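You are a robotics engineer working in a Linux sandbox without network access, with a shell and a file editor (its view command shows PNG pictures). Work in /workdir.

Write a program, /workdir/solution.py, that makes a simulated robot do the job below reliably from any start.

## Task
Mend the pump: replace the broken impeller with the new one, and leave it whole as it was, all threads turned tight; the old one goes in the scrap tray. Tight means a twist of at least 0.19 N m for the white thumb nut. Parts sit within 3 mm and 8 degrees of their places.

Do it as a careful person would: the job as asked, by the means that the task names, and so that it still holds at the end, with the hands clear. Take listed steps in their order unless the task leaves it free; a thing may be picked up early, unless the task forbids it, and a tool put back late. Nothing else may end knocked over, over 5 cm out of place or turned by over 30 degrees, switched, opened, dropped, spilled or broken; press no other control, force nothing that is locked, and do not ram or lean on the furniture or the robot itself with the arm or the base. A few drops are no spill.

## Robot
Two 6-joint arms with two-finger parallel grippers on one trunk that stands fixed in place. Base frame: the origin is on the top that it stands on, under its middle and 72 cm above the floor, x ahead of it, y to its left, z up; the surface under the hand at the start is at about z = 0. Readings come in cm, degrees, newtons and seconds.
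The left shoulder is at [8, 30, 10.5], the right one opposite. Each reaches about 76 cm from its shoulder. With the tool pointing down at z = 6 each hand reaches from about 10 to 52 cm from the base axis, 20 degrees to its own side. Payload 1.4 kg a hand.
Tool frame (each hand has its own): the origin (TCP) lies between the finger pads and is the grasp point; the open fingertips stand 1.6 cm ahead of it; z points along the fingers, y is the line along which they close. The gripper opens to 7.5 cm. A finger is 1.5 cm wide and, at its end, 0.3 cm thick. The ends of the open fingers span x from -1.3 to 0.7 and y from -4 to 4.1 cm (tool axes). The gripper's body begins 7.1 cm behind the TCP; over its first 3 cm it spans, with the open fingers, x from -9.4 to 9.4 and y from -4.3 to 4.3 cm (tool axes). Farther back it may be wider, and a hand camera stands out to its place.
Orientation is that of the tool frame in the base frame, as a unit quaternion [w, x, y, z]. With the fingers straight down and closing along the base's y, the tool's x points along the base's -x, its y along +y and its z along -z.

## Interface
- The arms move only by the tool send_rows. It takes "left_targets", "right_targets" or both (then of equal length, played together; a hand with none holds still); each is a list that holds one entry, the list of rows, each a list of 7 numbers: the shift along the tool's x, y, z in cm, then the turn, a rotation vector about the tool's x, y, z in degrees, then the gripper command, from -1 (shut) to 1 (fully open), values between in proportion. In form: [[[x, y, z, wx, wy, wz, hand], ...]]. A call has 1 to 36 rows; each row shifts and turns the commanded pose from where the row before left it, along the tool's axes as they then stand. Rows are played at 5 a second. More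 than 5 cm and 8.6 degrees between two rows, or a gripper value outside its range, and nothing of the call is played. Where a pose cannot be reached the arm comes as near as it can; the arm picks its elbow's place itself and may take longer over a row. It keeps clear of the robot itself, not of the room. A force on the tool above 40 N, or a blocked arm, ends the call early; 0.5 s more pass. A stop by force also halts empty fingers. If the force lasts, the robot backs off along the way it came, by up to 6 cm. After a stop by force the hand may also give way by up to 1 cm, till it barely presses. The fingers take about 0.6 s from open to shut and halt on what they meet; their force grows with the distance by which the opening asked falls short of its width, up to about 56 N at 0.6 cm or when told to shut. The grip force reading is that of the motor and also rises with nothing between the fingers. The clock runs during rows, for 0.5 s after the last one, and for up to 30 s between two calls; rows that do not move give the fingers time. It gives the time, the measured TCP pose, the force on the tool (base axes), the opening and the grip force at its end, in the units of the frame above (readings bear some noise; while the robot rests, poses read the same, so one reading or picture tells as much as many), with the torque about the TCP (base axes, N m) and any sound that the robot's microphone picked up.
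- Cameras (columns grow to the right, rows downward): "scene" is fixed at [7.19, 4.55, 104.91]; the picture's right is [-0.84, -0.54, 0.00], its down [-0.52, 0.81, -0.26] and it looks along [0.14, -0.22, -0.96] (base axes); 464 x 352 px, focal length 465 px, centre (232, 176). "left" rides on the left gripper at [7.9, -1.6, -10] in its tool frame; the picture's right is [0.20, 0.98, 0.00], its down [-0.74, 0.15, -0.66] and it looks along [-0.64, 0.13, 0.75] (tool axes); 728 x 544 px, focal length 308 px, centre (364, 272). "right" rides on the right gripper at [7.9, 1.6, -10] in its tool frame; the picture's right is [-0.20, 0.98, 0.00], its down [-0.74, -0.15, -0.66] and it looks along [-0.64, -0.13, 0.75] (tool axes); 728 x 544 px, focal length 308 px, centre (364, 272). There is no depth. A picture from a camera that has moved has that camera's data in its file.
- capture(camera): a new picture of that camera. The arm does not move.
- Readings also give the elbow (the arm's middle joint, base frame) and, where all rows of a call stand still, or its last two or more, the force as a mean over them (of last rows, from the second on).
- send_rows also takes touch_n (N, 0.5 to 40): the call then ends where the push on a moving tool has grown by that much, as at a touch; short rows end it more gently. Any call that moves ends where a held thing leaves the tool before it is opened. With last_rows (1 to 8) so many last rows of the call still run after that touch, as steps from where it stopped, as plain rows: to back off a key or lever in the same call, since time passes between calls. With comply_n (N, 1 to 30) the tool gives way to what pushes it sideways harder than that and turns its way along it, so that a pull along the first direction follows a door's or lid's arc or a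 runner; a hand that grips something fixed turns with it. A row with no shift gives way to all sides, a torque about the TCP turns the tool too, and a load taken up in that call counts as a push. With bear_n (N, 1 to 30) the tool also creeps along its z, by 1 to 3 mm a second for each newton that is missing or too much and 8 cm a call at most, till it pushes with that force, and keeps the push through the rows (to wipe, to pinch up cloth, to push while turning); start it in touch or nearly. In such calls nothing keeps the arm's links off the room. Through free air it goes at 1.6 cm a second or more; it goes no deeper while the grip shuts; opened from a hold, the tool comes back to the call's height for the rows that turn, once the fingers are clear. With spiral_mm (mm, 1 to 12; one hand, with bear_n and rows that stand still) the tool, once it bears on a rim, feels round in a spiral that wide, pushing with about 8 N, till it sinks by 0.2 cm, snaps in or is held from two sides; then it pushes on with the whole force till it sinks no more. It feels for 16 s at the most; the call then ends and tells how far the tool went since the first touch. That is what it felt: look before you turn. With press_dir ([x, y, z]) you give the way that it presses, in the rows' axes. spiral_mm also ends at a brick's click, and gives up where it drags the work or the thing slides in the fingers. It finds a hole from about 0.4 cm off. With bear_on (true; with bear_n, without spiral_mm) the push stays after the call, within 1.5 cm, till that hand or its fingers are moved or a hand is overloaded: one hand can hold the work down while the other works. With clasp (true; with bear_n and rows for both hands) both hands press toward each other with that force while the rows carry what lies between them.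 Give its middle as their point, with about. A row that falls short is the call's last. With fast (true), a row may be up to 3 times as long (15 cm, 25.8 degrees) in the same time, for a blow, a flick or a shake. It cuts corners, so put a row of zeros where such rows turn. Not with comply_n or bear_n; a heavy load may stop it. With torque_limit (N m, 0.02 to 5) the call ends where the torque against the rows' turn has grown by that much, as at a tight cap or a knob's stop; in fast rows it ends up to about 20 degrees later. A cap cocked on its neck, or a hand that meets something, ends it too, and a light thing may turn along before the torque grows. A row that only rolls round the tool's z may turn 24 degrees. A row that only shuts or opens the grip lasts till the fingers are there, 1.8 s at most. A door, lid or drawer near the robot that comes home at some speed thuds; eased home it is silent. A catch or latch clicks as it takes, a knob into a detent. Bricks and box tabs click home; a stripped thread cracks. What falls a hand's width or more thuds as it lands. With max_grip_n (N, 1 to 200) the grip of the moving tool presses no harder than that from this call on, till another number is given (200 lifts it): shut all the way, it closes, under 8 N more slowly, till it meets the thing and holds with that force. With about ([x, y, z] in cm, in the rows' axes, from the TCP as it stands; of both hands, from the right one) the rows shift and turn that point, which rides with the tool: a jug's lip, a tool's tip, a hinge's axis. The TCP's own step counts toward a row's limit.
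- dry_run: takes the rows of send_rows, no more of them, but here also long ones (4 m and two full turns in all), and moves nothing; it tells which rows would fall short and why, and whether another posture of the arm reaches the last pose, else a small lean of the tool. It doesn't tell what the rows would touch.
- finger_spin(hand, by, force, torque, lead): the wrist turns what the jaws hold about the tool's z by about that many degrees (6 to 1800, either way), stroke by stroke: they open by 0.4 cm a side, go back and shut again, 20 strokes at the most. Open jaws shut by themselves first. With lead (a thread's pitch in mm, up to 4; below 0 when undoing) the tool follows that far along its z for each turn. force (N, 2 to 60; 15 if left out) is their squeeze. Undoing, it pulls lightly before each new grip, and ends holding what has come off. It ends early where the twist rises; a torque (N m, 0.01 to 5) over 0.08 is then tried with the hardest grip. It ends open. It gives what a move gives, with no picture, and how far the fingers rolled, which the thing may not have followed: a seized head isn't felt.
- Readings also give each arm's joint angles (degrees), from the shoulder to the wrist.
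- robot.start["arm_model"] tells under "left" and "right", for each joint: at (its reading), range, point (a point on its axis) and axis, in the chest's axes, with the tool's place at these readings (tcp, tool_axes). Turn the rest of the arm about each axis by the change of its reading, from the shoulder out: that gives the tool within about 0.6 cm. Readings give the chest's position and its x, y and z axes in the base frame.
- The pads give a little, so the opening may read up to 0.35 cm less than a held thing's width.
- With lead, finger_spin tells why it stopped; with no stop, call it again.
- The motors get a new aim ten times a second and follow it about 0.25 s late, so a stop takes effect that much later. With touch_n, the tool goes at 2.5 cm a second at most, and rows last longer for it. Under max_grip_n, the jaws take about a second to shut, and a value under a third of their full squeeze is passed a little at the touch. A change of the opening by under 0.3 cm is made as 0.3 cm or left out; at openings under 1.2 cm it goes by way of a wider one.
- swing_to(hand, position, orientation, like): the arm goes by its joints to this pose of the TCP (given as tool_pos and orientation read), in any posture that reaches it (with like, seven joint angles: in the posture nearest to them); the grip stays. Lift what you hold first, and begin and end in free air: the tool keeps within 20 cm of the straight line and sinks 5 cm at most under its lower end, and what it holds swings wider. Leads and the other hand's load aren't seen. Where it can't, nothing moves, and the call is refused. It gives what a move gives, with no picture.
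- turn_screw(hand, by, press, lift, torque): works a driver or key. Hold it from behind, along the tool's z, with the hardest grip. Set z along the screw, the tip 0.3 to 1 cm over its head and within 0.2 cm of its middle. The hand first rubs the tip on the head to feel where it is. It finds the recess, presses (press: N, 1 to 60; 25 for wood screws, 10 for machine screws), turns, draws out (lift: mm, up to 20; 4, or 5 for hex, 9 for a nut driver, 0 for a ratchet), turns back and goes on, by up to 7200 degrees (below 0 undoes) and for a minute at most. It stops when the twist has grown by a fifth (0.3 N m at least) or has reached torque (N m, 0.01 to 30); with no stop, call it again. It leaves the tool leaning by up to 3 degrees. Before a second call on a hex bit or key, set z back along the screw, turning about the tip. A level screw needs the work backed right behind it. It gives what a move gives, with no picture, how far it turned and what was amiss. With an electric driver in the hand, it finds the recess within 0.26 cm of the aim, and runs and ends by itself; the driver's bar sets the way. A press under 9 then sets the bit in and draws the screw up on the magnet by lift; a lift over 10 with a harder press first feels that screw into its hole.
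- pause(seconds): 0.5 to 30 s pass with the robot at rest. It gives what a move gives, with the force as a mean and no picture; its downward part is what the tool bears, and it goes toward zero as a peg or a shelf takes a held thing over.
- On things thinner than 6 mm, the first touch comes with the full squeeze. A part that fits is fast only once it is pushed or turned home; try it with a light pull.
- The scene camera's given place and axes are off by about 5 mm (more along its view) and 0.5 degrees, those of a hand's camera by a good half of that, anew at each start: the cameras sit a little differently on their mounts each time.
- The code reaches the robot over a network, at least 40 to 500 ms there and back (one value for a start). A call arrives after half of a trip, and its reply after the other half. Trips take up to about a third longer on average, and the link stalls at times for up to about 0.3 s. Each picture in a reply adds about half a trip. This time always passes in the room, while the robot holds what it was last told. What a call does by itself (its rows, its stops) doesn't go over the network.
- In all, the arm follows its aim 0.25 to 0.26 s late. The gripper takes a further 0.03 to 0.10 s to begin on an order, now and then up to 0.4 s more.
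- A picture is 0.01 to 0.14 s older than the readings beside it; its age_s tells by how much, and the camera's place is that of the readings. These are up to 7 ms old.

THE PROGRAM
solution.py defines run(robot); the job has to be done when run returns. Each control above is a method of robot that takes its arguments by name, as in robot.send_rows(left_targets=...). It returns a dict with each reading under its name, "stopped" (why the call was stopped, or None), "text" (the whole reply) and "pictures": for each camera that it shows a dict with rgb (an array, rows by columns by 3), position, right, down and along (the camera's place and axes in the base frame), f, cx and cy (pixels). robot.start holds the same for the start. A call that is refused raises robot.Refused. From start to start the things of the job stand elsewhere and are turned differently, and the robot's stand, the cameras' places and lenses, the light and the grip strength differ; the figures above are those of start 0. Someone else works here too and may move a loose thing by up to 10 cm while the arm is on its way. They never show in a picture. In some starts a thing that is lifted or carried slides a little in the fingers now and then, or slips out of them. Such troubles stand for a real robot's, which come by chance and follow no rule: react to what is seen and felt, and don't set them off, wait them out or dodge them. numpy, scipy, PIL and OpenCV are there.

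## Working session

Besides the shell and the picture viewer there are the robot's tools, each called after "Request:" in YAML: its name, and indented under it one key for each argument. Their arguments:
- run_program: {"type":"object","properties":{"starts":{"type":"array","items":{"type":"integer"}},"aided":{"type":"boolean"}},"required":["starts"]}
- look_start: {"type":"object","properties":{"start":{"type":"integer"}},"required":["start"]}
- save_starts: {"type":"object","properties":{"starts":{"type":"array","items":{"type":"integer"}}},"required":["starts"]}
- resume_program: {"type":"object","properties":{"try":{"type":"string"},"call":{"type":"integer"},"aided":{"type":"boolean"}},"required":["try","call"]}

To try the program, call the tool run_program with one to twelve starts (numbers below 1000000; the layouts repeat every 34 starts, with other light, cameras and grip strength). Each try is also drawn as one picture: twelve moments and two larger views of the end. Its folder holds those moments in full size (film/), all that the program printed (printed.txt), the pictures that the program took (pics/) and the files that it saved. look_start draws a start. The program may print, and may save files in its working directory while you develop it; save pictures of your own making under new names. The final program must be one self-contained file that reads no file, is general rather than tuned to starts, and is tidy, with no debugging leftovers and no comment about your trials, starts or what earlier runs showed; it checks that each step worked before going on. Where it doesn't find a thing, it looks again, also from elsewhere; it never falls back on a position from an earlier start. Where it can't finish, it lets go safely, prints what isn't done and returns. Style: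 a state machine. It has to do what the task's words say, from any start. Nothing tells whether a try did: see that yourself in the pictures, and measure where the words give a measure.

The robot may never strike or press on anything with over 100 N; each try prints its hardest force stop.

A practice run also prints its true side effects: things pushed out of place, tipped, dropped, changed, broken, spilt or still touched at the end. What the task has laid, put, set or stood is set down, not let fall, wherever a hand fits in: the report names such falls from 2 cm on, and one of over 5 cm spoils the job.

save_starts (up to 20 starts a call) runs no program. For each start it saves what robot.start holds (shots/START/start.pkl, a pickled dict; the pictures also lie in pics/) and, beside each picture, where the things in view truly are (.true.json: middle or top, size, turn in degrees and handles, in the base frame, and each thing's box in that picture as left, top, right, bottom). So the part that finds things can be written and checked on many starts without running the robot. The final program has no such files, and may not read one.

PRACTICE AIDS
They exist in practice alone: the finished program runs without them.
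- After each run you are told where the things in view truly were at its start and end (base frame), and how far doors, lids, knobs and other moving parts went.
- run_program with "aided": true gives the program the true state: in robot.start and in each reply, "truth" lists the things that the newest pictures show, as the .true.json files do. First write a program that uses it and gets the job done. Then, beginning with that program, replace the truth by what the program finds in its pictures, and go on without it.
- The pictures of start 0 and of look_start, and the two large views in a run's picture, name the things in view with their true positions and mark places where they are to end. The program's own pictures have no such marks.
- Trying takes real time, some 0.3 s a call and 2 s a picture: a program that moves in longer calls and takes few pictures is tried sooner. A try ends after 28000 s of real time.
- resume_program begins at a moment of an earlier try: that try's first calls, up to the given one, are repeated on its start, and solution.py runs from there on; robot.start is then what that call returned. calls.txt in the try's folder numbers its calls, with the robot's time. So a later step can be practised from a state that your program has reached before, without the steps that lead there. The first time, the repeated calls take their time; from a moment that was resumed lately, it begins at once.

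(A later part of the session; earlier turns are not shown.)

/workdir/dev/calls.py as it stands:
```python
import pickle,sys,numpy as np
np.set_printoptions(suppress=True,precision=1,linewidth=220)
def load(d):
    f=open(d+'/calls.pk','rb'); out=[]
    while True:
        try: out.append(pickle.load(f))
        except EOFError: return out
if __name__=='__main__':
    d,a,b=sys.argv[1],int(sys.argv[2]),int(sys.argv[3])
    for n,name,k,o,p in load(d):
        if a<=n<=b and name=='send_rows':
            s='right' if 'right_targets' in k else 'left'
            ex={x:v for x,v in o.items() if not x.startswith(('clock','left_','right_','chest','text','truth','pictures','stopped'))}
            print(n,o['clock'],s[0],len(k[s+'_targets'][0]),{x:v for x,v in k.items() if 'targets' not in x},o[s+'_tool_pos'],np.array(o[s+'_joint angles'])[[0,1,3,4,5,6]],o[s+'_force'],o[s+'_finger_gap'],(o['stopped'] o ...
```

Request:
run_program:
  starts: [342,344,373,60,349,353,372,375,379,384,390,404]
  aided: true

```text
start 342: the program ran to its end; ended at 1324 s after 544 calls; force stops 0; side effects: none; picture: runs/026_start342/film.png
truly, at the start (base frame, cm): drain pump body middle [14.9, 2.3, 5.2], turned -85.0 degrees; new impeller middle [23.6, 34.0, 1.9], turned -91.0 degrees; grey pump cover middle [16.0, 2.4, 10.0], turned -85.0 degrees; orange shaft cap middle [14.9, 2.3, 10.3], turned -85.0 degrees; white thumb nut middle [20.3, 2.7, 9.2], turned -85.0 degrees; white thumb nut middle [11.8, 6.7, 9.2], turned -85.0 degrees; white thumb nut middle [12.6, -2.6, 9.2], turned -85.0 degrees; scrap tray top [25.0, -21.9, 0.4], turned -102.0 degrees; scrap tray middle [25.0, -21.9, 1.3], turned -102.0 degrees; blue spares tray middle [23.6, 34.0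, 0.6], turned -91.0 degrees; pump leaflet middle [57.6, 4.4, 13.3], turned -99.0 degrees
truly, at the end (base frame, cm): drain pump body middle [14.4, 2.9, 5.2], turned -84.0 degrees; grey pump cover middle [15.5, 2.9, 10.0], turned -83.0 degrees; orange shaft cap middle [14.4, 2.9, 10.3], turned -87.0 degrees; white thumb nut middle [19.7, 3.5, 9.2], turned -161.0 degrees; white thumb nut middle [11.2, 7.3, 9.2], turned -47.0 degrees; white thumb nut middle [12.2, -2.0, 9.2], turned -167.0 degrees; broken impeller middle [24.5, -21.4, 1.9], turned -70.0 degrees; scrap tray top [25.0, -21.9, 0.4], turned -102.0 degrees; blue spares tray middle [23.6, 34.0, 0.6], turned -91.0 degrees; scrap tray middle [25.0, -21.9, 1.3], turned -102.0 degrees
take_off_nut: the thumb nut 2 slipped out of the fingers
The pump is mended.

start 344: the program ran to its end; ended at 544 s after 204 calls; force stops 0; side effects: none; picture: runs/026_start344/film.png
truly, at the start (base frame, cm): drain pump body middle [23.1, -13.9, 5.2], turned -132.0 degrees; new impeller middle [25.8, 14.2, 1.9], turned -107.0 degrees; grey pump cover middle [23.9, -14.6, 10.0], turned -132.0 degrees; white thumb nut middle [27.1, -17.5, 9.2], turned -132.0 degrees; white thumb nut middle [24.3, -8.6, 9.2], turned -132.0 degrees; white thumb nut middle [18.0, -15.5, 9.2], turned -132.0 degrees; scrap tray top [23.9, -41.5, 0.4], turned -112.0 degrees; blue spares tray middle [25.8, 14.2, 0.6], turned -107.0 degrees; pump leaflet middle [57.5, -15.8, 13.3], turned -86.0 degrees; scrap tray middle [23.9, -41.5, 1.3], turned -112.0 degrees
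truly, at the end (base frame, cm): drain pump body middle [23.1, -13.9, 5.2], turned -132.0 degrees; grey pump cover middle [37.6, -24.6, 2.1], turned -164.0 degrees; orange shaft cap middle [39.0, -8.5, 0.8], turned -83.0 degrees; white thumb nut middle [33.0, -2.8, 0.8], turned -138.0 degrees; broken impeller middle [22.6, -39.5, 1.9], turned -166.0 degrees; scrap tray top [23.9, -41.5, 0.4], turned -112.0 degrees; scrap tray middle [23.9, -41.5, 1.3], turned -112.0 degrees; blue spares tray middle [25.8, 14.2, 0.6], turned -107.0 degrees; pump leaflet middle [57.5, -15.8, 13.3], turned -86.0 degrees
fit_new_impeller: the right arm was stopped: right hand out of reach, approached as far as the arm can
fit_new_impeller: the right arm was stopped: right hand out of reach, approached as far as the arm can
fit_new_impeller: the right arm was stopped: right hand out of reach, approached as far as the arm can
fit_new_impeller: the right arm was stopped: right hand out of reach, approached as far as the arm can
fit_new_impeller: the right arm was stopped: right hand out of reach, approached as far as the arm can
fit_new_impeller: the right arm was stopped: right hand out of reach, approached as far as the arm can
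fit_new_impeller: the right arm was stopped: right hand out of reach, approached as far as the arm can
Stopped at fit_new_impeller. Not done: thumb nut 1, thumb nut 2, thumb nut 3, cover, cap, new impeller.

start 373: the program ran to its end; ended at 742 s after 316 calls; force stops 0; side effects: none; picture: runs/026_start373/film.png
truly, at the start (base frame, cm): drain pump body middle [35.8, -16.1, 5.2], turned -84.0 degrees; new impeller middle [23.3, 13.3, 1.9], turned -94.0 degrees; grey pump cover middle [36.9, -16.0, 10.0], turned -84.0 degrees; orange shaft cap middle [35.8, -16.1, 10.3], turned -84.0 degrees; white thumb nut middle [41.1, -15.6, 9.2], turned -84.0 degrees; white thumb nut middle [32.6, -11.7, 9.2], turned -84.0 degrees; white thumb nut middle [33.5, -21.0, 9.2], turned -84.0 degrees; scrap tray top [23.1, -39.4, 0.4], turned -125.0 degrees; blue spares tray middle [23.3, 13.3, 0.6], turned -94.0 degrees; pump leaflet middle [56.5, -13.6, 13.3], turned -95.0 degrees; scrap tray middle [23.1, -39.4, 1.3], turned -125.0 degrees
truly, at the end (base frame, cm): drain pump body middle [35.4, -16.1, 5.2], turned -83.0 degrees; new impeller middle [35.5, -16.1, 8.0], turned -142.0 degrees; grey pump cover middle [18.9, -3.9, 2.1], turned -44.0 degrees; orange shaft cap middle [33.6, -17.5, 7.6], turned 30.0 degrees; white thumb nut middle [29.7, -2.9, 0.8], turned -97.0 degrees; white thumb nut middle [21.2, -16.7, 0.8], turned -19.0 degrees; white thumb nut middle [37.3, -1.1, 0.8], turned -178.0 degrees; broken impeller middle [23.9, -39.3, 1.9], turned -97.0 degrees; scrap tray top [23.1, -39.4, 0.4], turned -125.0 degrees; scrap tray middle [23.1, -39.4, 1.3], turned -125.0 degrees; blue spares tray middle [23.3, 13.3, 0.6],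 turned -94.0 degrees; pump leaflet middle [56.5, -13.6, 13.3], turned -95.0 degrees
fit_cap: the cap is not home
fit_cap: the fingers did not get the cap
fit_cap: the fingers did not get the cap
fit_cap: the fingers did not get the cap
fit_cap: the fingers did not get the cap
fit_cap: the fingers did not get the cap
fit_cap: the fingers did not get the cap
Stopped at fit_cap. Not done: thumb nut 1, thumb nut 2, thumb nut 3, cover, cap.

start 60: the program ran to its end; ended at 1010 s after 379 calls; force stops 0; side effects: none; picture: runs/026_start60/film.png
truly, at the start (base frame, cm): drain pump body middle [15.5, 14.2, 5.2], turned -154.0 degrees; new impeller middle [20.1, 37.7, 1.9], turned -89.0 degrees; grey pump cover middle [16.0, 13.3, 10.0], turned -154.0 degrees; white thumb nut middle [17.9, 9.4, 9.2], turned -154.0 degrees; white thumb nut middle [18.5, 18.7, 9.2], turned -154.0 degrees; white thumb nut middle [10.2, 14.6, 9.2], turned -154.0 degrees; scrap tray top [18.9, -16.9, 0.4], turned -89.0 degrees; pump leaflet middle [52.7, 10.4, 13.3], turned -89.0 degrees; blue spares tray middle [20.1, 37.7, 0.6], turned -89.0 degrees; scrap tray middle [18.9, -16.9, 1.3], turned -89.0 degrees
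truly, at the end (base frame, cm): drain pump body middle [16.1, 15.3, 5.2], turned -150.0 degrees; grey pump cover middle [16.6, 14.3, 10.0], turned -150.0 degrees; white thumb nut middle [17.8, -0.8, 0.8], turned -56.0 degrees; white thumb nut middle [28.8, 23.0, 0.8], turned 163.0 degrees; broken impeller middle [18.5, -15.8, 1.9], turned -173.0 degrees; scrap tray top [18.9, -16.9, 0.4], turned -89.0 degrees; blue spares tray middle [20.1, 37.7, 0.6], turned -89.0 degrees; scrap tray middle [18.9, -16.9, 1.3], turned -89.0 degrees; pump leaflet middle [52.7, 10.4, 13.3], turned -89.0 degrees
fit_cover: the cover has slid in the fingers
screw_on_nut: the thumb nut 2 is not where it was
screw_on_nut: the thumb nut 2 is not where it was
screw_on_nut: the thumb nut 2 is not where it was
screw_on_nut: the thumb nut 2 is not where it was
screw_on_nut: the thumb nut 2 is not where it was
screw_on_nut: the thumb nut 2 is not where it was
screw_on_nut: the thumb nut 2 is not where it was
Stopped at screw_on_nut. Not done: thumb nut 2, thumb nut 3.

start 349: the program ran to its end; ended at 1442 s after 622 calls; force stops 0; side effects: none; picture: runs/026_start349/film.png
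truly, at the start (base frame, cm): drain pump body middle [19.3, -3.6, 5.2], turned -120.0 degrees; new impeller middle [25.1, 22.3, 1.9], turned -88.0 degrees; grey pump cover middle [20.2, -4.2, 10.0], turned -120.0 degrees; orange shaft cap middle [19.3, -3.6, 10.3], turned -120.0 degrees; white thumb nut middle [23.9, -6.3, 9.2], turned -120.0 degrees; white thumb nut middle [19.2, 1.8, 9.2], turned -120.0 degrees; white thumb nut middle [14.6, -6.4, 9.2], turned -120.0 degrees; scrap tray top [25.1, -32.2, 0.4], turned -74.0 degrees; blue spares tray middle [25.1, 22.3, 0.6], turned -88.0 degrees; scrap tray middle [25.1, -32.2, 1.3], turned -74.0 degrees; pump leaflet middle [58.3, -4.8, 13.3], turned -93.0 degrees
truly, at the end (base frame, cm): drain pump body middle [19.4, -4.1, 5.2], turned -123.0 degrees; new impeller middle [19.4, -4.2, 8.0], turned -123.0 degrees; grey pump cover middle [20.4, -4.8, 10.0], turned -123.0 degrees; orange shaft cap middle [19.4, -4.1, 10.3], turned -129.0 degrees; white thumb nut middle [23.9, -7.1, 9.2], turned -158.0 degrees; white thumb nut middle [19.6, 1.3, 9.2], turned -150.0 degrees; white thumb nut middle [14.6, -6.6, 9.2], turned -117.0 degrees; broken impeller middle [25.4, -31.5, 1.9], turned -159.0 degrees; scrap tray top [25.1, -32.2, 0.4], turned -74.0 degrees; scrap tray middle [25.1, -32.2, 1.3], turned -74.0 degrees; blue spares tray middle [25.1, 22.3, 0.6], turned -88.0 degrees
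The pump is mended.

start 353: the program ran to its end; ended at 1220 s after 528 calls; force stops 0; side effects: none; picture: runs/026_start353/film.png
truly, at the start (base frame, cm): drain pump body middle [27.0, -11.5, 5.2], turned -81.0 degrees; new impeller middle [25.7, 13.4, 1.9], turned -89.0 degrees; grey pump cover middle [28.1, -11.4, 10.0], turned -81.0 degrees; orange shaft cap middle [27.0, -11.5, 10.3], turned -81.0 degrees; white thumb nut middle [32.3, -10.7, 9.2], turned -81.0 degrees; white thumb nut middle [23.6, -7.4, 9.2], turned -81.0 degrees; white thumb nut middle [25.1, -16.6, 9.2], turned -81.0 degrees; blue spares tray middle [25.7, 13.4, 0.6], turned -89.0 degrees; scrap tray middle [23.9, -41.2, 1.3], turned -79.0 degrees; pump leaflet middle [56.2, -12.2, 13.3], turned -95.0 degrees
truly, at the end (base frame, cm): drain pump body middle [26.5, -11.2, 5.2], turned -83.0 degrees; new impeller middle [26.5, -11.2, 8.0], turned -144.0 degrees; grey pump cover middle [27.6, -11.2, 10.0], turned -83.0 degrees; orange shaft cap middle [26.5, -11.2, 10.3], turned -80.0 degrees; white thumb nut middle [31.9, -10.5, 9.2], turned -144.0 degrees; white thumb nut middle [23.2, -7.0, 9.2], turned 68.0 degrees; white thumb nut middle [24.5, -16.2, 9.2], turned -91.0 degrees; broken impeller middle [23.8, -41.0, 1.9], turned -114.0 degrees; scrap tray middle [23.9, -41.2, 1.3], turned -79.0 degrees; blue spares tray middle [25.7, 13.4, 0.6], turned -89.0 degrees; pump leaflet middle [56.2, -12.2, 13.3], turned -95.0 degrees
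screw_on_nut: the right arm was stopped: right hand out of reach, approached as far as the arm can
The pump is mended.

start 372: the program ran to its end; ended at 532 s after 193 calls; force stops 0; side effects: none; picture: runs/026_start372/film.png
truly, at the start (base frame, cm): drain pump body middle [18.7, -9.8, 5.2], turned -146.0 degrees; new impeller middle [25.3, 14.6, 1.9], turned -102.0 degrees; grey pump cover middle [19.3, -10.7, 10.0], turned -146.0 degrees; orange shaft cap middle [18.7, -9.8, 10.3], turned -146.0 degrees; white thumb nut middle [21.7, -14.2, 9.2], turned -146.0 degrees; white thumb nut middle [21.0, -4.9, 9.2], turned -146.0 degrees; white thumb nut middle [13.3, -10.2, 9.2], turned -146.0 degrees; scrap tray top [23.9, -41.1, 0.4], turned -86.0 degrees; blue spares tray middle [25.3, 14.6, 0.6], turned -102.0 degrees; scrap tray middle [23.9, -41.1, 1.3], turned -86.0 degrees; pump leaflet middle [58.6, -13.4, 13.3], turned -87.0 degrees
truly, at the end (base frame, cm): drain pump body middle [18.7, -9.9, 5.2], turned -146.0 degrees; new impeller middle [10.9, 5.5, 1.5], turned -170.0 degrees; grey pump cover middle [19.3, -10.8, 10.0], turned -146.0 degrees; orange shaft cap middle [18.7, -9.9, 10.3], turned -146.0 degrees; white thumb nut middle [32.6, -5.5, 0.8], turned -173.0 degrees; white thumb nut middle [30.1, 0.4, 0.8], turned -152.0 degrees; white thumb nut middle [16.3, -12.7, 9.3], turned 121.0 degrees; scrap tray middle [23.9, -41.1, 1.3], turned -86.0 degrees; blue spares tray middle [25.3, 14.6, 0.6], turned -102.0 degrees; pump leaflet middle [58.6, -13.4, 13.3], turned -87.0 degrees
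take_off_nut: the fingers did not get thumb nut 3
take_off_nut: the fingers did not get thumb nut 3
take_off_nut: the fingers did not get thumb nut 3
take_off_nut: the fingers did not get thumb nut 3
take_off_nut: the fingers did not get thumb nut 3
take_off_nut: the fingers did not get thumb nut 3
take_off_nut: the fingers did not get thumb nut 3
Stopped at take_off_nut. Not done: thumb nut 1, thumb nut 2, thumb nut 3, cover, cap, old impeller, new impeller.

start 375: the program ran to its end; ended at 946 s after 439 calls; force stops 0; side effects: none; picture: runs/026_start375/film.png
truly, at the start (base frame, cm): drain pump body middle [18.2, -6.4, 5.2], turned -78.0 degrees; new impeller middle [24.4, 23.9, 1.9], turned -111.0 degrees; grey pump cover middle [19.3, -6.2, 10.0], turned -78.0 degrees; orange shaft cap middle [18.2, -6.4, 10.3], turned -78.0 degrees; white thumb nut middle [23.5, -5.3, 9.2], turned -78.0 degrees; white thumb nut middle [14.6, -2.4, 9.2], turned -78.0 degrees; white thumb nut middle [16.5, -11.5, 9.2], turned -78.0 degrees; broken impeller middle [18.2, -6.4, 8.0], turned -78.0 degrees; scrap tray top [22.5, -31.7, 0.4], turned -72.0 degrees; blue spares tray middle [24.4, 23.9, 0.6], turned -111.0 degrees; scrap tray middle [22.5, -31.7, 1.3], turned -72.0 degrees; pump leaflet middle [59.7, -2.0, 13.3], turned -88.0 degrees
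truly, at the end (base frame, cm): drain pump body middle [18.2, -6.4, 5.2], turned -78.0 degrees; new impeller middle [18.2, -6.4, 8.0], turned -140.0 degrees; grey pump cover middle [19.2, -6.3, 10.0], turned -79.0 degrees; orange shaft cap middle [18.2, -6.4, 10.3], turned -79.0 degrees; white thumb nut middle [24.2, -9.5, 2.1], turned 7.0 degrees; white thumb nut middle [37.1, -7.2, 0.8], turned -139.0 degrees; white thumb nut middle [26.7, 7.8, 0.8], turned -101.0 degrees; broken impeller middle [22.9, -32.4, 1.9], turned -90.0 degrees; scrap tray top [22.5, -31.7, 0.4], turned -72.0 degrees; scrap tray middle [22.5, -31.7, 1.3], turned -72.0 degrees; blue spares tray middle [24.4, 23.9, 0.6], turned -111.0 degrees
screw_on_nut: the fingers did not get thumb nut 1
screw_on_nut: the fingers did not get thumb nut 1
screw_on_nut: the fingers did not get thumb nut 1
screw_on_nut: the fingers did not get thumb nut 1
screw_on_nut: the fingers did not get thumb nut 1
screw_on_nut: the fingers did not get thumb nut 1
screw_on_nut: the fingers did not get thumb nut 1
Stopped at screw_on_nut. Not done: thumb nut 1, thumb nut 2, thumb nut 3.

start 379: the program ran to its end; ended at 299 s after 115 calls; force stops 0; side effects: none; picture: runs/026_start379/film.png
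truly, at the start (base frame, cm): drain pump body middle [17.7, -4.7, 5.2], turned -85.0 degrees; new impeller middle [25.6, 22.2, 1.9], turned -113.0 degrees; grey pump cover middle [18.8, -4.6, 10.0], turned -85.0 degrees; orange shaft cap middle [17.7, -4.7, 10.3], turned -85.0 degrees; white thumb nut middle [23.1, -4.2, 9.2], turned -85.0 degrees; white thumb nut middle [14.6, -0.3, 9.2], turned -85.0 degrees; white thumb nut middle [15.5, -9.6, 9.2], turned -85.0 degrees; broken impeller middle [17.7, -4.7, 8.0], turned -85.0 degrees; scrap tray top [24.4, -29.5, 0.4], turned -96.0 degrees; blue spares tray middle [25.6, 22.2, 0.6], turned -113.0 degrees; scrap tray middle [24.4, -29.5, 1.3], turned -96.0 degrees; pump leaflet middle [56.8, -3.5, 13.3], turned -97.0 degrees
truly, at the end (base frame, cm): 
take_off_nut: the fingers did not get thumb nut 1
take_off_nut: the fingers did not get thumb nut 1
take_off_nut: the right arm was stopped: right hand out of reach, approached as far as the arm can
take_off_nut: the right arm was stopped: right hand out of reach, approached as far as the arm can
take_off_nut: the right arm was stopped: right hand out of reach, approached as far as the arm can
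take_off_nut: the right arm was stopped: right hand out of reach, approached as far as the arm can
take_off_nut: the right arm was stopped: right hand out of reach, approached as far as the arm can
Stopped at take_off_nut. Not done: thumb nut 1, thumb nut 2, thumb nut 3, cover, cap, old impeller, new impeller.

start 384: the program ran to its end; ended at 807 s after 339 calls; force stops 0; side effects: none; picture: runs/026_start384/film.png
truly, at the start (base frame, cm): drain pump body middle [25.7, -7.7, 5.2], turned -54.0 degrees; new impeller middle [24.0, 22.6, 1.9], turned -99.0 degrees; grey pump cover middle [26.6, -7.1, 10.0], turned -54.0 degrees; orange shaft cap middle [25.7, -7.7, 10.3], turned -54.0 degrees; white thumb nut middle [30.1, -4.6, 9.2], turned -54.0 degrees; white thumb nut middle [20.8, -5.5, 9.2], turned -54.0 degrees; white thumb nut middle [26.3, -13.1, 9.2], turned -54.0 degrees; scrap tray top [23.2, -31.6, 0.4], turned -69.0 degrees; blue spares tray middle [24.0, 22.6, 0.6], turned -99.0 degrees; scrap tray middle [23.2, -31.6, 1.3], turned -69.0 degrees; pump leaflet middle [56.7, -4.2, 13.3], turned -97.0 degrees
truly, at the end (base frame, cm): drain pump body middle [25.2, -8.1, 5.2], turned -52.0 degrees; new impeller middle [25.3, -8.1, 8.0], turned -169.0 degrees; grey pump cover middle [42.7, -34.4, 2.1], turned -110.0 degrees; orange shaft cap middle [24.5, -10.4, 7.6], turned -135.0 degrees; white thumb nut middle [34.1, -18.7, 0.8], turned 25.0 degrees; white thumb nut middle [19.0, 4.8, 0.8], turned -164.0 degrees; white thumb nut middle [12.1, -10.1, 0.8], turned -142.0 degrees; broken impeller middle [23.0, -30.5, 1.9], turned -44.0 degrees; scrap tray top [23.2, -31.6, 0.4], turned -69.0 degrees; scrap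 tray middle [23.2, -31.6, 1.3], turned -69.0 degrees; blue spares tray middle [24.0, 22.6, 0.6], turned -99.0 degrees
fit_cap: the cap is not home
fit_cap: the fingers did not get the cap
fit_cap: the fingers did not get the cap
fit_cap: the fingers did not get the cap
fit_cap: the fingers did not get the cap
fit_cap: the fingers did not get the cap
fit_cap: the fingers did not get the cap
Stopped at fit_cap. Not done: thumb nut 1, thumb nut 2, thumb nut 3, cover, cap.

start 390: the program ran to its end; ended at 1148 s after 433 calls; force stops 0; side effects: none; picture: runs/026_start390/film.png
truly, at the start (base frame, cm): drain pump body middle [30.2, -11.6, 5.2], turned -125.0 degrees; new impeller middle [25.5, 13.7, 1.9], turned -91.0 degrees; grey pump cover middle [31.1, -12.3, 10.0], turned -125.0 degrees; orange shaft cap middle [30.2, -11.6, 10.3], turned -125.0 degrees; white thumb nut middle [34.7, -14.7, 9.2], turned -125.0 degrees; white thumb nut middle [30.7, -6.3, 9.2], turned -125.0 degrees; white thumb nut middle [25.4, -13.9, 9.2], turned -125.0 degrees; scrap tray top [22.6, -40.6, 0.4], turned -100.0 degrees; blue spares tray middle [25.5, 13.7, 0.6], turned -91.0 degrees; pump leaflet middle [57.0, -14.8, 13.3], turned -101.0 degrees; scrap tray middle [22.6, -40.6, 1.3], turned -100.0 degrees
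truly, at the end (base frame, cm): drain pump body middle [30.2, -11.8, 5.2], turned -128.0 degrees; new impeller middle [30.2, -11.9, 8.0], turned -127.0 degrees; grey pump cover middle [31.0, -12.5, 10.0], turned -128.0 degrees; orange shaft cap middle [30.2, -11.8, 10.3], turned -127.0 degrees; white thumb nut middle [34.5, -15.1, 9.2], turned 170.0 degrees; white thumb nut middle [31.0, -6.5, 9.2], turned -165.0 degrees; white thumb nut middle [25.2, -13.9, 9.2], turned -79.0 degrees; broken impeller middle [22.5, -38.9, 1.9], turned -127.0 degrees; scrap tray top [22.6, -40.6, 0.4], turned -100.0 degrees; scrap tray middle [22.6, -40.6, 1.3], turned -100.0 degrees; blue spares tray middle [25.5, 13.7, 0.6], turned -91.0 degrees; pump leaflet middle [57.0, -14.8, 13.3], turned -101.0 degrees
The pump is mended.

start 404: the program ran to its end; ended at 1349 s after 554 calls; force stops 0; side effects: none; picture: runs/026_start404/film.png
truly, at the start (base frame, cm): drain pump body middle [30.4, 18.2, 5.2], turned -27.0 degrees; new impeller middle [23.7, 43.4, 1.9], turned -85.0 degrees; grey pump cover middle [30.9, 19.2, 10.0], turned -27.0 degrees; orange shaft cap middle [30.4, 18.2, 10.3], turned -27.0 degrees; white thumb nut middle [32.9, 23.0, 9.2], turned -27.0 degrees; white thumb nut middle [25.0, 18.0, 9.2], turned -27.0 degrees; white thumb nut middle [33.3, 13.7, 9.2], turned -27.0 degrees; scrap tray top [24.4, -9.6, 0.4], turned -88.0 degrees; pump leaflet middle [57.4, 14.1, 13.3], turned -92.0 degrees; blue spares tray middle [23.7, 43.4, 0.6], turned -85.0 degrees; scrap tray middle [24.4, -9.6, 1.3], turned -88.0 degrees
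truly, at the end (base frame, cm): drain pump body middle [31.7, 15.0, 5.2], turned 56.0 degrees; grey pump cover middle [30.9, 15.6, 10.0], turned 55.0 degrees; orange shaft cap middle [31.7, 15.0, 10.3], turned 46.0 degrees; white thumb nut middle [27.3, 18.0, 9.2], turned 32.0 degrees; white thumb nut middle [31.3, 9.6, 9.2], turned 29.0 degrees; white thumb nut middle [36.6, 17.3, 9.2], turned 33.0 degrees; broken impeller middle [24.3, -9.4, 1.9], turned -66.0 degrees; scrap tray top [24.4, -9.6, 0.4], turned -88.0 degrees; blue spares tray middle [23.7, 43.4, 0.6], turned -85.0 degrees; scrap tray middle [24.4, -9.6, 1.3], turned -88.0 degrees; pump leaflet middle [57.4, 14.1, 13.3], turned -92.0 degrees
fit_cap: the cap is not where it was
screw_on_nut: the pump is not where it was
The pump is mended.
```

```bash
cd /workdir; mkdir -p old/src_run026; cp src/*.py old/src_run026/; for s in 373 384; do echo "== $s"; grep -n "== fit_cap" runs/026_start$s/log.txt | head -1; awk '/== fit_cap/{c++} c>=1&&c<=2' runs/026_start$s/log.txt | cut -c1-260 | head -42; done
```

```text
== 373
179:== fit_cap #221 t=585.5
== fit_cap #221 t=585.5
  #224   warmth (2.06, 0.68)
  #224 see cap 0.85 n=54 (38.92 -39.90 -0.10 | -0.0 0.0 -126.4) | cap[38.8,-39.7,0.8]y-125t0
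  #226   warmth (1.89, 0.67)
  #226 see cap 0.74 n=54 (38.93 -39.90 -0.09 | -0.0 0.0 -126.4) | cap[38.8,-39.7,0.8]y-125t0
  #228 t=598.7 shut (38.84 -40.00 0.34 | -0.4 0.3 -17.0) lag=[ 0.16  0.18 -0.14] F=[ 2.5 -1.1  3.2] Tz=-0.03 gap=1.53   | cap[38.8,-39.8,0.8]y-124t0
  #231 see load 0.73 n=33 (35.42 -15.96 13.10 | 0.2 0.0 -83.0) | body[35.4,-16.1,5.2]y-83t0 new[35.5,-16.2,8.0]y-141t0 cap[35.5,-16.0,13.7]y-81t0
  #231   firm (0.57, 0.59, array([-0.09, -0.08,  0.09, -0.01,  0.02,  0.  ]))
  #231 see pump 0.89 n=195 (35.43 -16.00 0.08 | -0.2 0.0 -82.5) | body[35.4,-16.1,5.2]y-83t0 new[35.5,-16.2,8.0]y-141t0 cap[35.5,-16.0,13.7]y-81t0
  #239 see load 0.55 n=31 (35.81 -15.86 10.38 | -0.6 -0.0 -82.5) | body[35.4,-16.1,5.2]y-83t0 new[35.5,-16.2,8.0]y-141t0 cap[35.6,-16.0,11.3]y-80t1
  #239   firm (0.47, 0.53, array([ 0.17,  0.06, -0.14, -0.01,  0.02, -0.  ]))
  #239 see pump 0.82 n=171 (35.48 -16.03 0.04 | -0.0 -0.1 -82.7) | body[35.4,-16.1,5.2]y-83t0 new[35.5,-16.2,8.0]y-141t0 cap[35.6,-16.0,11.3]y-80t1
  #239 lined (array([-0.13,  0.36,  0.84, -0.07, -0.58,  0.2 ]), 616.5)
  #246 see load 0.66 n=32 (35.46 -16.03 10.67 | -0.6 -0.2 -82.4) | body[35.4,-16.1,5.2]y-83t0 new[35.5,-16.2,8.0]y-141t0 cap[35.3,-16.2,11.5]y-80t1
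  #246   firm (0.53, 0.58, array([ 0.14,  0.03, -0.11, -0.01,  0.02, -0.  ]))
  #246 see pump 0.84 n=172 (35.47 -16.00 0.05 | -0.1 -0.0 -82.7) | body[35.4,-16.1,5.2]y-83t0 new[35.5,-16.2,8.0]y-141t0 cap[35.3,-16.2,11.5]y-80t1
  #246 lined (array([ 0.04, -0.01,  1.13,  0.1 , -0.63,  0.21]), 626.4)
  #247 t=629.2 press (34.97 -16.30 10.72 | -1.3 0.0 27.0) lag=[ 0.3  -0.03 -0.18] F=[1.3 0.7 5.8] Tz=0.06 gap=1.53   | body[35.4,-16.1,5.2]y-83t0 new[35.5,-16.2,8.0]y-141t0 cap[34.9,-16.4,11.1]y-80t1
  #247 height 0.63
  #248 t=631.7 press (34.97 -16.39 10.04 | -0.9 -0.7 26.7) lag=[ 0.36  0.09 -1.06] F=[-2.4 -0.7 28.3] Tz=0.04 gap=1.53   | body[35.4,-16.1,5.2]y-83t0 new[35.5,-16.2,8.0]y-141t0 cap[35.0,-16.3,11.0]y-80t2
  #248 height -0.05
  #250 see pump 0.80 n=194 (35.53 -16.08 0.05 | -0.1 0.0 -82.8) | body[35.4,-16.1,5.2]y-83t0 new[35.5,-16.1,8.0]y-142t0 cap[33.6,-17.5,7.6]y30t90
  #250 see seated 0.31 n=54 (35.53 -16.04 9.47 | 0.1 0.0 -82.8) | body[35.4,-16.1,5.2]y-83t0 new[35.5,-16.1,8.0]y-142t0 cap[33.6,-17.5,7.6]y30t90
  #250 proud [-0.02 -0.   -0.07 -0.01  0.11  0.  ]
fit_cap: the cap is not home
== back_off #250 t=634.2
== put_in_order #252 t=637.9
== fit_cap #252 t=637.9
  #255 see pump 0.91 n=209 (35.50 -15.96 -0.01 | 0.2 0.0 -82.8) | body[35.4,-16.1,5.2]y-83t0 new[35.5,-16.1,8.0]y-142t0 cap[33.6,-17.5,7.6]y30t90
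  #257 see pump 0.81 n=194 (35.47 -15.94 0.06 | -0.0 0.0 -82.7) | body[35.4,-16.1,5.2]y-83t0 new[35.5,-16.1,8.0]y-142t0 cap[33.6,-17.5,7.6]y30t90
  #260 t=649.4 shut (35.57 -16.04 9.78 | -0.3 -0.1 25.1) lag=[ 0.3   0.24 -0.03] F=[-3.1 -1.3  1.6] Tz=-0.04 gap=0.48   | body[35.4,-16.1,5.2]y-83t0 new[35.5,-16.1,8.0]y-142t0 cap[33.6,-17.5,7.6]y30t90
fit_cap: the fingers did not get the cap
== back_off #260 t=649.4
== put_in_order #262 t=653.0
== 384
188:== fit_cap #243 t=634.9
== fit_cap #243 t=634.9
  #246   made out [(0.39, 0.5, 90, array([39.9,  0.4]))]
  #246   warmth (2.28, 0.83)
  #246 see cap 0.58 n=55 (39.89 0.38 0.88 | 90.0 90.0 -11.0) | cap[40.4,1.4,0.8]y-16t0
  #246 retrieve (np.float64(-11.04920644096429), 2, 0, 151.99683915269586, 42, 51, array([27. ,  9.5]))
  #249   made out [(0.68, 0.5, 0, array([41. ,  1.2])), (0.53, 0.5, 90, array([41.2,  1.1])), (0.5, 0.5, 90, array([40.1,  0.6])), (0.46, 0.98, 90, array([40. ,  1.4])), (0.42, 0.99, 180, array([40.7,  1.2]))]
  #249   warmth (2.26, 0.71)
  #249 see cap 0.93 n=55 (41.01 1.15 -0.19 | -0.0 -0.0 -11.0) | cap[40.4,1.4,0.8]y-16t0
  #252   warmth (1.99, 0.81)
  #252 see cap 0.74 n=54 (40.74 1.62 -0.18 | -0.0 -0.0 -11.0) | cap[40.4,1.4,0.8]y-16t0
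  #254   warmth (1.99, 0.81)
  #254 see cap 0.80 n=54 (40.52 1.71 -0.17 | -0.0 -0.0 -11.1) | cap[40.4,1.4,0.8]y-16t0
  #259 t=674.7 shut (40.45 1.73 0.10 | 0.3 0.1 81.7) lag=[-0.41 -0.07 -0.17] F=[-4.2 -2.8 -0.4] Tz=0.05 gap=1.56   | cap[40.4,1.5,0.9]y-17t0
  #262 see load 0.63 n=30 (25.79 -7.80 13.25 | -0.2 0.2 -53.3) | body[25.2,-8.1,5.2]y-52t0 new[25.2,-8.1,8.0]y-170t0 cap[25.3,-8.1,14.1]y-60t0
  #262   firm (0.59, 0.64, array([ 0.01,  0.  ,  0.18, -0.01,  0.01,  0.  ]))
  #262 see pump 0.91 n=201 (25.58 -7.92 0.09 | -0.2 -0.0 -53.4) | body[25.2,-8.1,5.2]y-52t0 new[25.2,-8.1,8.0]y-170t0 cap[25.3,-8.1,14.1]y-60t0
  #269 see load 0.60 n=30 (25.70 -7.85 10.69 | 0.3 -0.3 -53.3) | body[25.2,-8.1,5.2]y-52t0 new[25.2,-8.1,8.0]y-170t0 cap[25.3,-8.1,11.5]y-60t1
  #269   firm (0.53, 0.56, array([ 0.03,  0.02,  0.16, -0.01,  0.  , -0.  ]))
  #269 see pump 0.90 n=175 (25.51 -7.93 0.07 | -0.1 -0.1 -53.5) | body[25.2,-8.1,5.2]y-52t0 new[25.2,-8.1,8.0]y-170t0 cap[25.3,-8.1,11.5]y-60t1
  #269 lined (array([0.08, 0.19, 1.12, 0.42, 0.02, 0.25]), 690.4)
  #271 see load 0.62 n=29 (25.53 -7.90 10.71 | 0.1 -0.0 -53.6) | body[25.2,-8.1,5.2]y-52t0 new[25.2,-8.1,8.0]y-170t0 cap[25.2,-8.2,11.5]y-60t1
  #271   firm (0.55, 0.55, array([ 0.02,  0.01,  0.18, -0.  ,  0.  ,  0.  ]))
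  #271 see pump 0.90 n=177 (25.47 -7.89 0.08 | -0.1 -0.1 -53.4) | body[25.2,-8.1,5.2]y-52t0 new[25.2,-8.1,8.0]y-170t0 cap[25.2,-8.2,11.5]y-60t1
  #271 lined (array([ 0.06,  0.05,  1.13,  0.08,  0.07, -0.15]), 692.6)
  #272 t=695.4 press (25.25 -8.13 10.23 | 0.1 0.1 39.1) lag=[-0.12 -0.06 -0.19] F=[0.5 0.4 7.2] Tz=-0.02 gap=1.56   | body[25.2,-8.1,5.2]y-52t0 new[25.2,-8.1,8.0]y-170t0 cap[25.0,-8.4,11.1]y-60t0
  #272 height 0.56
  #273 t=697.9 press (25.19 -8.20 9.63 | 0.5 -0.3 39.2) lag=[-0.08 -0.02 -1.08] F=[-2.6 -4.3 28.1] Tz=0.03 gap=1.56   | body[25.2,-8.1,5.2]y-52t0 new[25.2,-8.1,8.0]y-170t0 cap[25.0,-8.3,11.0]y-60t2
  #273 height -0.04
  #275 see pump 0.90 n=199 (25.49 -7.95 0.07 | -0.2 0.0 -53.5) | body[25.2,-8.1,5.2]y-52t0 new[25.3,-8.1,8.0]y-169t0 cap[24.5,-10.4,7.6]y-135t90
  #275 see seated 0.36 n=55 (25.48 -7.90 9.53 | 0.1 0.0 -53.5) | body[25.2,-8.1,5.2]y-52t0 new[25.3,-8.1,8.0]y-169t0 cap[24.5,-10.4,7.6]y-135t90
  #275 proud [-0.02  0.   -0.04  0.01  0.08 -0.  ]
fit_cap: the cap is not home
== back_off #275 t=700.3
== put_in_order #277 t=704.1
== fit_cap #277 t=704.1
  #280 see pump 0.91 n=208 (25.53 -7.89 0.06 | -0.0 0.2 -53.4) | body[25.2,-8.1,5.2]y-52t0 new[25.3,-8.1,8.0]y-169t0 cap[24.5,-10.4,7.6]y-135t90
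  #282 see pump 0.89 n=194 (25.54 -7.94 0.06 | -0.1 0.0 -53.4) | body[25.2,-8.1,5.2]y-52t0 new[25.3,-8.1,8.0]y-169t0 cap[24.5,-10.4,7.6]y-135t90
  #285 t=716.0 shut (25.49 -7.88 9.95 | 0.4 0.0 48.4) lag=[-0.19 -0.18 -0.16] F=[1.5 3.7 1.6] Tz=0.0 gap=0.46   | body[25.2,-8.1,5.2]y-52t0 new[25.3,-8.1,8.0]y-169t0 cap[24.5,-10.4,7.6]y-135t90
fit_cap: the fingers did not get the cap
== back_off #285 t=716.0
== put_in_order #287 t=719.5
```

```bash
cd /workdir; cat dev/t39.py; python3 dev/t39.py 'runs/026_start*' | cut -c1-200; python3 - <<'EOF'
import sys,glob; sys.path.insert(0,'dev')
from calls import load
for d in sorted(glob.glob('runs/02[26]_start*')):
    for n,name,k,o,p in load(d):
        if 'spiral_mm' in k: print(d[5:8],d[-3:],n,k['bear_n'],k['spiral_mm'],o['stopped'],{x:v for x,v in o.items() if not x.startswith(('clock','left','right','chest','text','truth','pictures','stop'))})
EOF
```

```text
import sys,re
from lib import *
from calls import load
import glob
for d in sorted(glob.glob(sys.argv[1])):
    C=load(d); L=open(d+'/log.txt').read().split('\n'); state=None
    H={int(m[1]):float(m[2]) for l in L if (m:=re.match(r' *#(\d+) height (\S+)',l))}
    ST=[(int(m[2]),m[1]) for l in L if (m:=re.match(r'== (\S+) #(\d+)',l))]
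    T=None; out={}
    for n,name,k,o,p in C:
        if o.get('truth'): T=o['truth']
        if k.get('bear_n')==5:
            st=[s for a,s in ST if a<n][-1]
            key={'fit_cap':'cap','screw_on_nut':'nut','fit_new_impeller':'new','fit_cover':'cover'}[st]
            b=[t for t in T if 'body' in t['name']]; c=[t for t in T if key in t['name'] and 'centre' in t and 'goal' not in t['name'] and 'scrap' not in t['name']]
            if not b or not c or key=='cover': continue
            s='right' if 'right_targets' in k else 'left'
            w,x,y,z=o[s+'_orientation']; R=Rotation.from_quat([x,y,z,w]).as_matrix(); f=R[:2,2]/norm(R[:2,2]); g=np.array([-f[1],f[0]])
            P=upright(*b[0]['centre'][:2],0,b[0]['yaw']); c=max(c,key=lambda t:t['centre'][2])
            seats=[apply(P,(*q,0))[:2] for q in (STUDS if key=='nut' else [(0,0)])]
            e=min((np.array(c['centre'][:2])-q for q in seats),key=norm)
            out.setdefault(key,[]).append(f"#{n}({e@f:.2f},{e@g:.2f}){H.get(n)}/{H.get(n+1)}")
    print(d[-3:],*(f'{k}: '+' '.join(v) for k,v in out.items()))
342 new: #248(-0.39,-0.22)3.68/3.65 cap: #269(0.00,0.00)0.18/-0.56 nut: #330(-0.13,0.35)0.55/None #403(-0.02,-0.07)0.46/None #484(-0.40,-0.01)0.56/None
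344
349 new: #276(0.06,-0.08)2.95/-0.08 cap: #324(-0.19,-0.26)0.67/0.05 nut: #406(-0.04,-0.02)0.53/None #469(-0.00,-0.01)0.6/None #552(-0.15,-0.23)0.71/0.7 #577(0.04,0.02)0.57/None
353 new: #225(-0.07,0.07)2.89/-0.06 cap: #252(0.00,0.00)0.06/-0.78 nut: #320(-0.04,0.01)0.61/None #392(-0.06,0.35)0.78/0.74 #403(-0.03,0.04)0.59/None #480(-0.13,0.26)0.87/0.41
372
373 new: #218(0.10,-0.03)2.71/-0.02 cap: #247(-0.58,-0.03)0.63/-0.05
375 new: #255(-0.13,0.05)3.21/0.07 cap: #300(-0.08,0.29)0.85/0.08 nut: #372(-0.04,0.50)0.75/0.55
379
384 new: #240(0.15,-0.13)3.06/-0.01 cap: #272(-0.35,-0.07)0.56/-0.04
390 new: #212(0.07,-0.07)3.08/-0.04 cap: #231(0.00,0.00)0.07/-0.67 nut: #277(-0.02,0.12)0.79/0.42 #342(-0.12,0.25)0.76/0.24 #396(0.02,-0.01)0.51/None
404 new: #218(-0.13,0.05)2.99/-0.19 cap: #259(-0.17,-0.10)0.7/-0.01 nut: #314(-0.03,-0.06)0.64/None #382(-0.24,0.19)0.77/0.79 #400(-0.02,-0.01)0.64/None #492(0.25,0.22)0.95/0.72
t60 new: #194(-0.09,0.11)3.36/0.43 cap: #212(0.07,-0.07)0.49/-0.43 nut: #286(0.04,-0.02)0.41/None
022 340 230 8 4 None {'the right tool went since the first touch': [0.02, 0.03, -0.01]}
022 340 240 8 4 None {'the right tool went since the first touch': [0.06, 0.04, -0.01]}
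022 340 258 8 4 None {'the right tool went since the first touch': [0.07, 0.02, -0.01]}
022 340 308 8 4 stopped in row 5 (right hand): it sank and bears again, or is held from two sides; the commanded pose is now the measured one {'the right tool went since the first touch': [0.11, 0.28, -1.42]}
022 340 368 8 4 None {'the right tool went since the first touch': [0.26, -0.15, -0.2]}
022 340 504 8 4 None {'the right tool went since the first touch': [-0.03, 0.03, -0.21]}
022 340 520 8 4 None {'the right tool went since the first touch': [-0.03, 0.0, -0.01]}
022 340 531 8 4 None {'the right tool went since the first touch': [-0.03, 0.0, -0.01]}
022 340 541 8 4 None {'the right tool went since the first touch': [-0.02, 0.01, -0.01]}
022 340 611 8 4 None {'the right tool went since the first touch': [0.01, 0.06, 0.0]}
022 340 626 8 4 None {'the right tool went since the first touch': [0.07, -0.23, -0.23]}
022 340 638 8 4 None {'the right tool went since the first touch': [-0.04, 0.02, -0.31]}
022 343 241 8 4 None {'the right tool went since the first touch': [-0.05, 0.03, -0.01]}
022 343 280 8 4 stopped in row 5 (right hand): it sank and bears again, or is held from two sides; the commanded pose is now the measured one {'the right tool went since the first touch': [0.11, 0.29, -1.42]}
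022 343 431 8 4 None {'the right tool went since the first touch': [0.13, -0.04, -0.31]}
022 348 263 8 4 stopped in row 5 (left hand): it sank and bears again, or is held from two sides; the commanded pose is now the measured one {'the left tool went since the first touch': [0.3, -0.21, -1.37]}
022 353 347 8 4 None {'the right tool went since the first touch': [-0.05, 0.04, -0.03]}
022 361 244 8 4 stopped in row 5 (right hand): it sank and bears again, or is held from two sides; the commanded pose is now the measured one {'the right tool went since the first touch': [-0.2, 0.3, -3.8]}
022 361 288 8 4 stopped in row 5 (right hand): it sank and bears again, or is held from two sides; the commanded pose is now the measured one {'the right tool went since the first touch': [-0.29, 0.17, -0.67]}
022 361 339 8 4 stopped in row 5 (right hand): it sank and bears again, or is held from two sides; the commanded pose is now the measured one {'the right tool went since the first touch': [0.13, 0.42, -1.39]}
022 361 385 8 4 None {'the right tool went since the first touch': [0.0, 0.06, 0.0]}
022 361 481 8 4 None {'the right tool went since the first touch': [-0.03, -0.01, -0.26]}
022 361 575 8 4 None {'the right tool went since the first touch': [-0.32, 0.04, -0.28]}
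022 373 334 8 4 stopped in row 5 (right hand): it sank and bears again, or is held from two sides; the commanded pose is now the measured one {'the right tool went since the first touch': [-0.26, 0.26, -0.8], 'hardest press of base, trunk or arm so far': '44 N'}
022 373 336 14 2 None {'the right tool went since the first touch': [-0.01, -0.01, -0.01], 'hardest press of base, trunk or arm so far': '44 N'}
022 373 419 8 4 None {'the right tool went since the first touch': [0.01, 0.06, -0.01], 'hardest press of base, trunk or arm so far': '44 N'}
022 373 452 8 4 None {'the right tool went since the first touch': [0.36, -0.13, -0.26], 'hardest press of base, trunk or arm so far': '44 N'}
026 342 250 14 4 stopped in row 5 (left hand): it sank and bears again, or is held from two sides; the commanded pose is now the measured one {'the left tool went since the first touch': [0.15, -0.34, -3.8]}
026 349 375 8 5 stopped in row 5 (right hand): it sank and bears again, or is held from two sides; the commanded pose is now the measured one {'the right tool went since the first touch': [0.01, 0.16, -1.44]}
026 349 553 8 5 None {'the right tool went since the first touch': [0.1, 0.08, 0.02]}
026 353 285 8 5 stopped in row 5 (right hand): it sank and bears again, or is held from two sides; the commanded pose is now the measured one {'the right tool went since the first touch': [0.29, 0.17, -1.5]}
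026 353 393 8 5 None {'the right tool went since the first touch': [0.09, 0.07, 0.03]}
026 353 481 8 5 None {'the right tool went since the first touch': [0.27, 0.0, -0.48]}
026 375 301 8 5 stopped in row 5 (right hand): it sank and bears again, or is held from two sides; the commanded pose is now the measured one {'the right tool went since the first touch': [0.3, -0.07, -0.78], 'heard': 'snap'}
026 375 373 8 5 None {'the right tool went since the first touch': [-0.33, 0.04, -0.19]}
026 390 278 8 5 None {'the right tool went since the first touch': [0.15, 0.05, -0.33]}
026 390 343 8 5 None {'the right tool went since the first touch': [-0.02, 0.07, -0.26]}
026 404 260 8 5 None {'the left tool went since the first touch': [0.07, -0.09, 0.01]}
026 404 294 8 5 stopped in row 5 (left hand): it sank and bears again, or is held from two sides; the commanded pose is now the measured one {'the left tool went since the first touch': [0.25, -0.27, -1.37]}
026 404 383 8 5 None {'the left tool went since the first touch': [0.15, 0.02, 0.04]}
026 404 493 8 5 None {'the left tool went since the first touch': [0.1, -0.27, -0.13]}
026 t60 196 14 4 None {'the left tool went since the first touch': [0.02, -0.01, -0.04]}
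```

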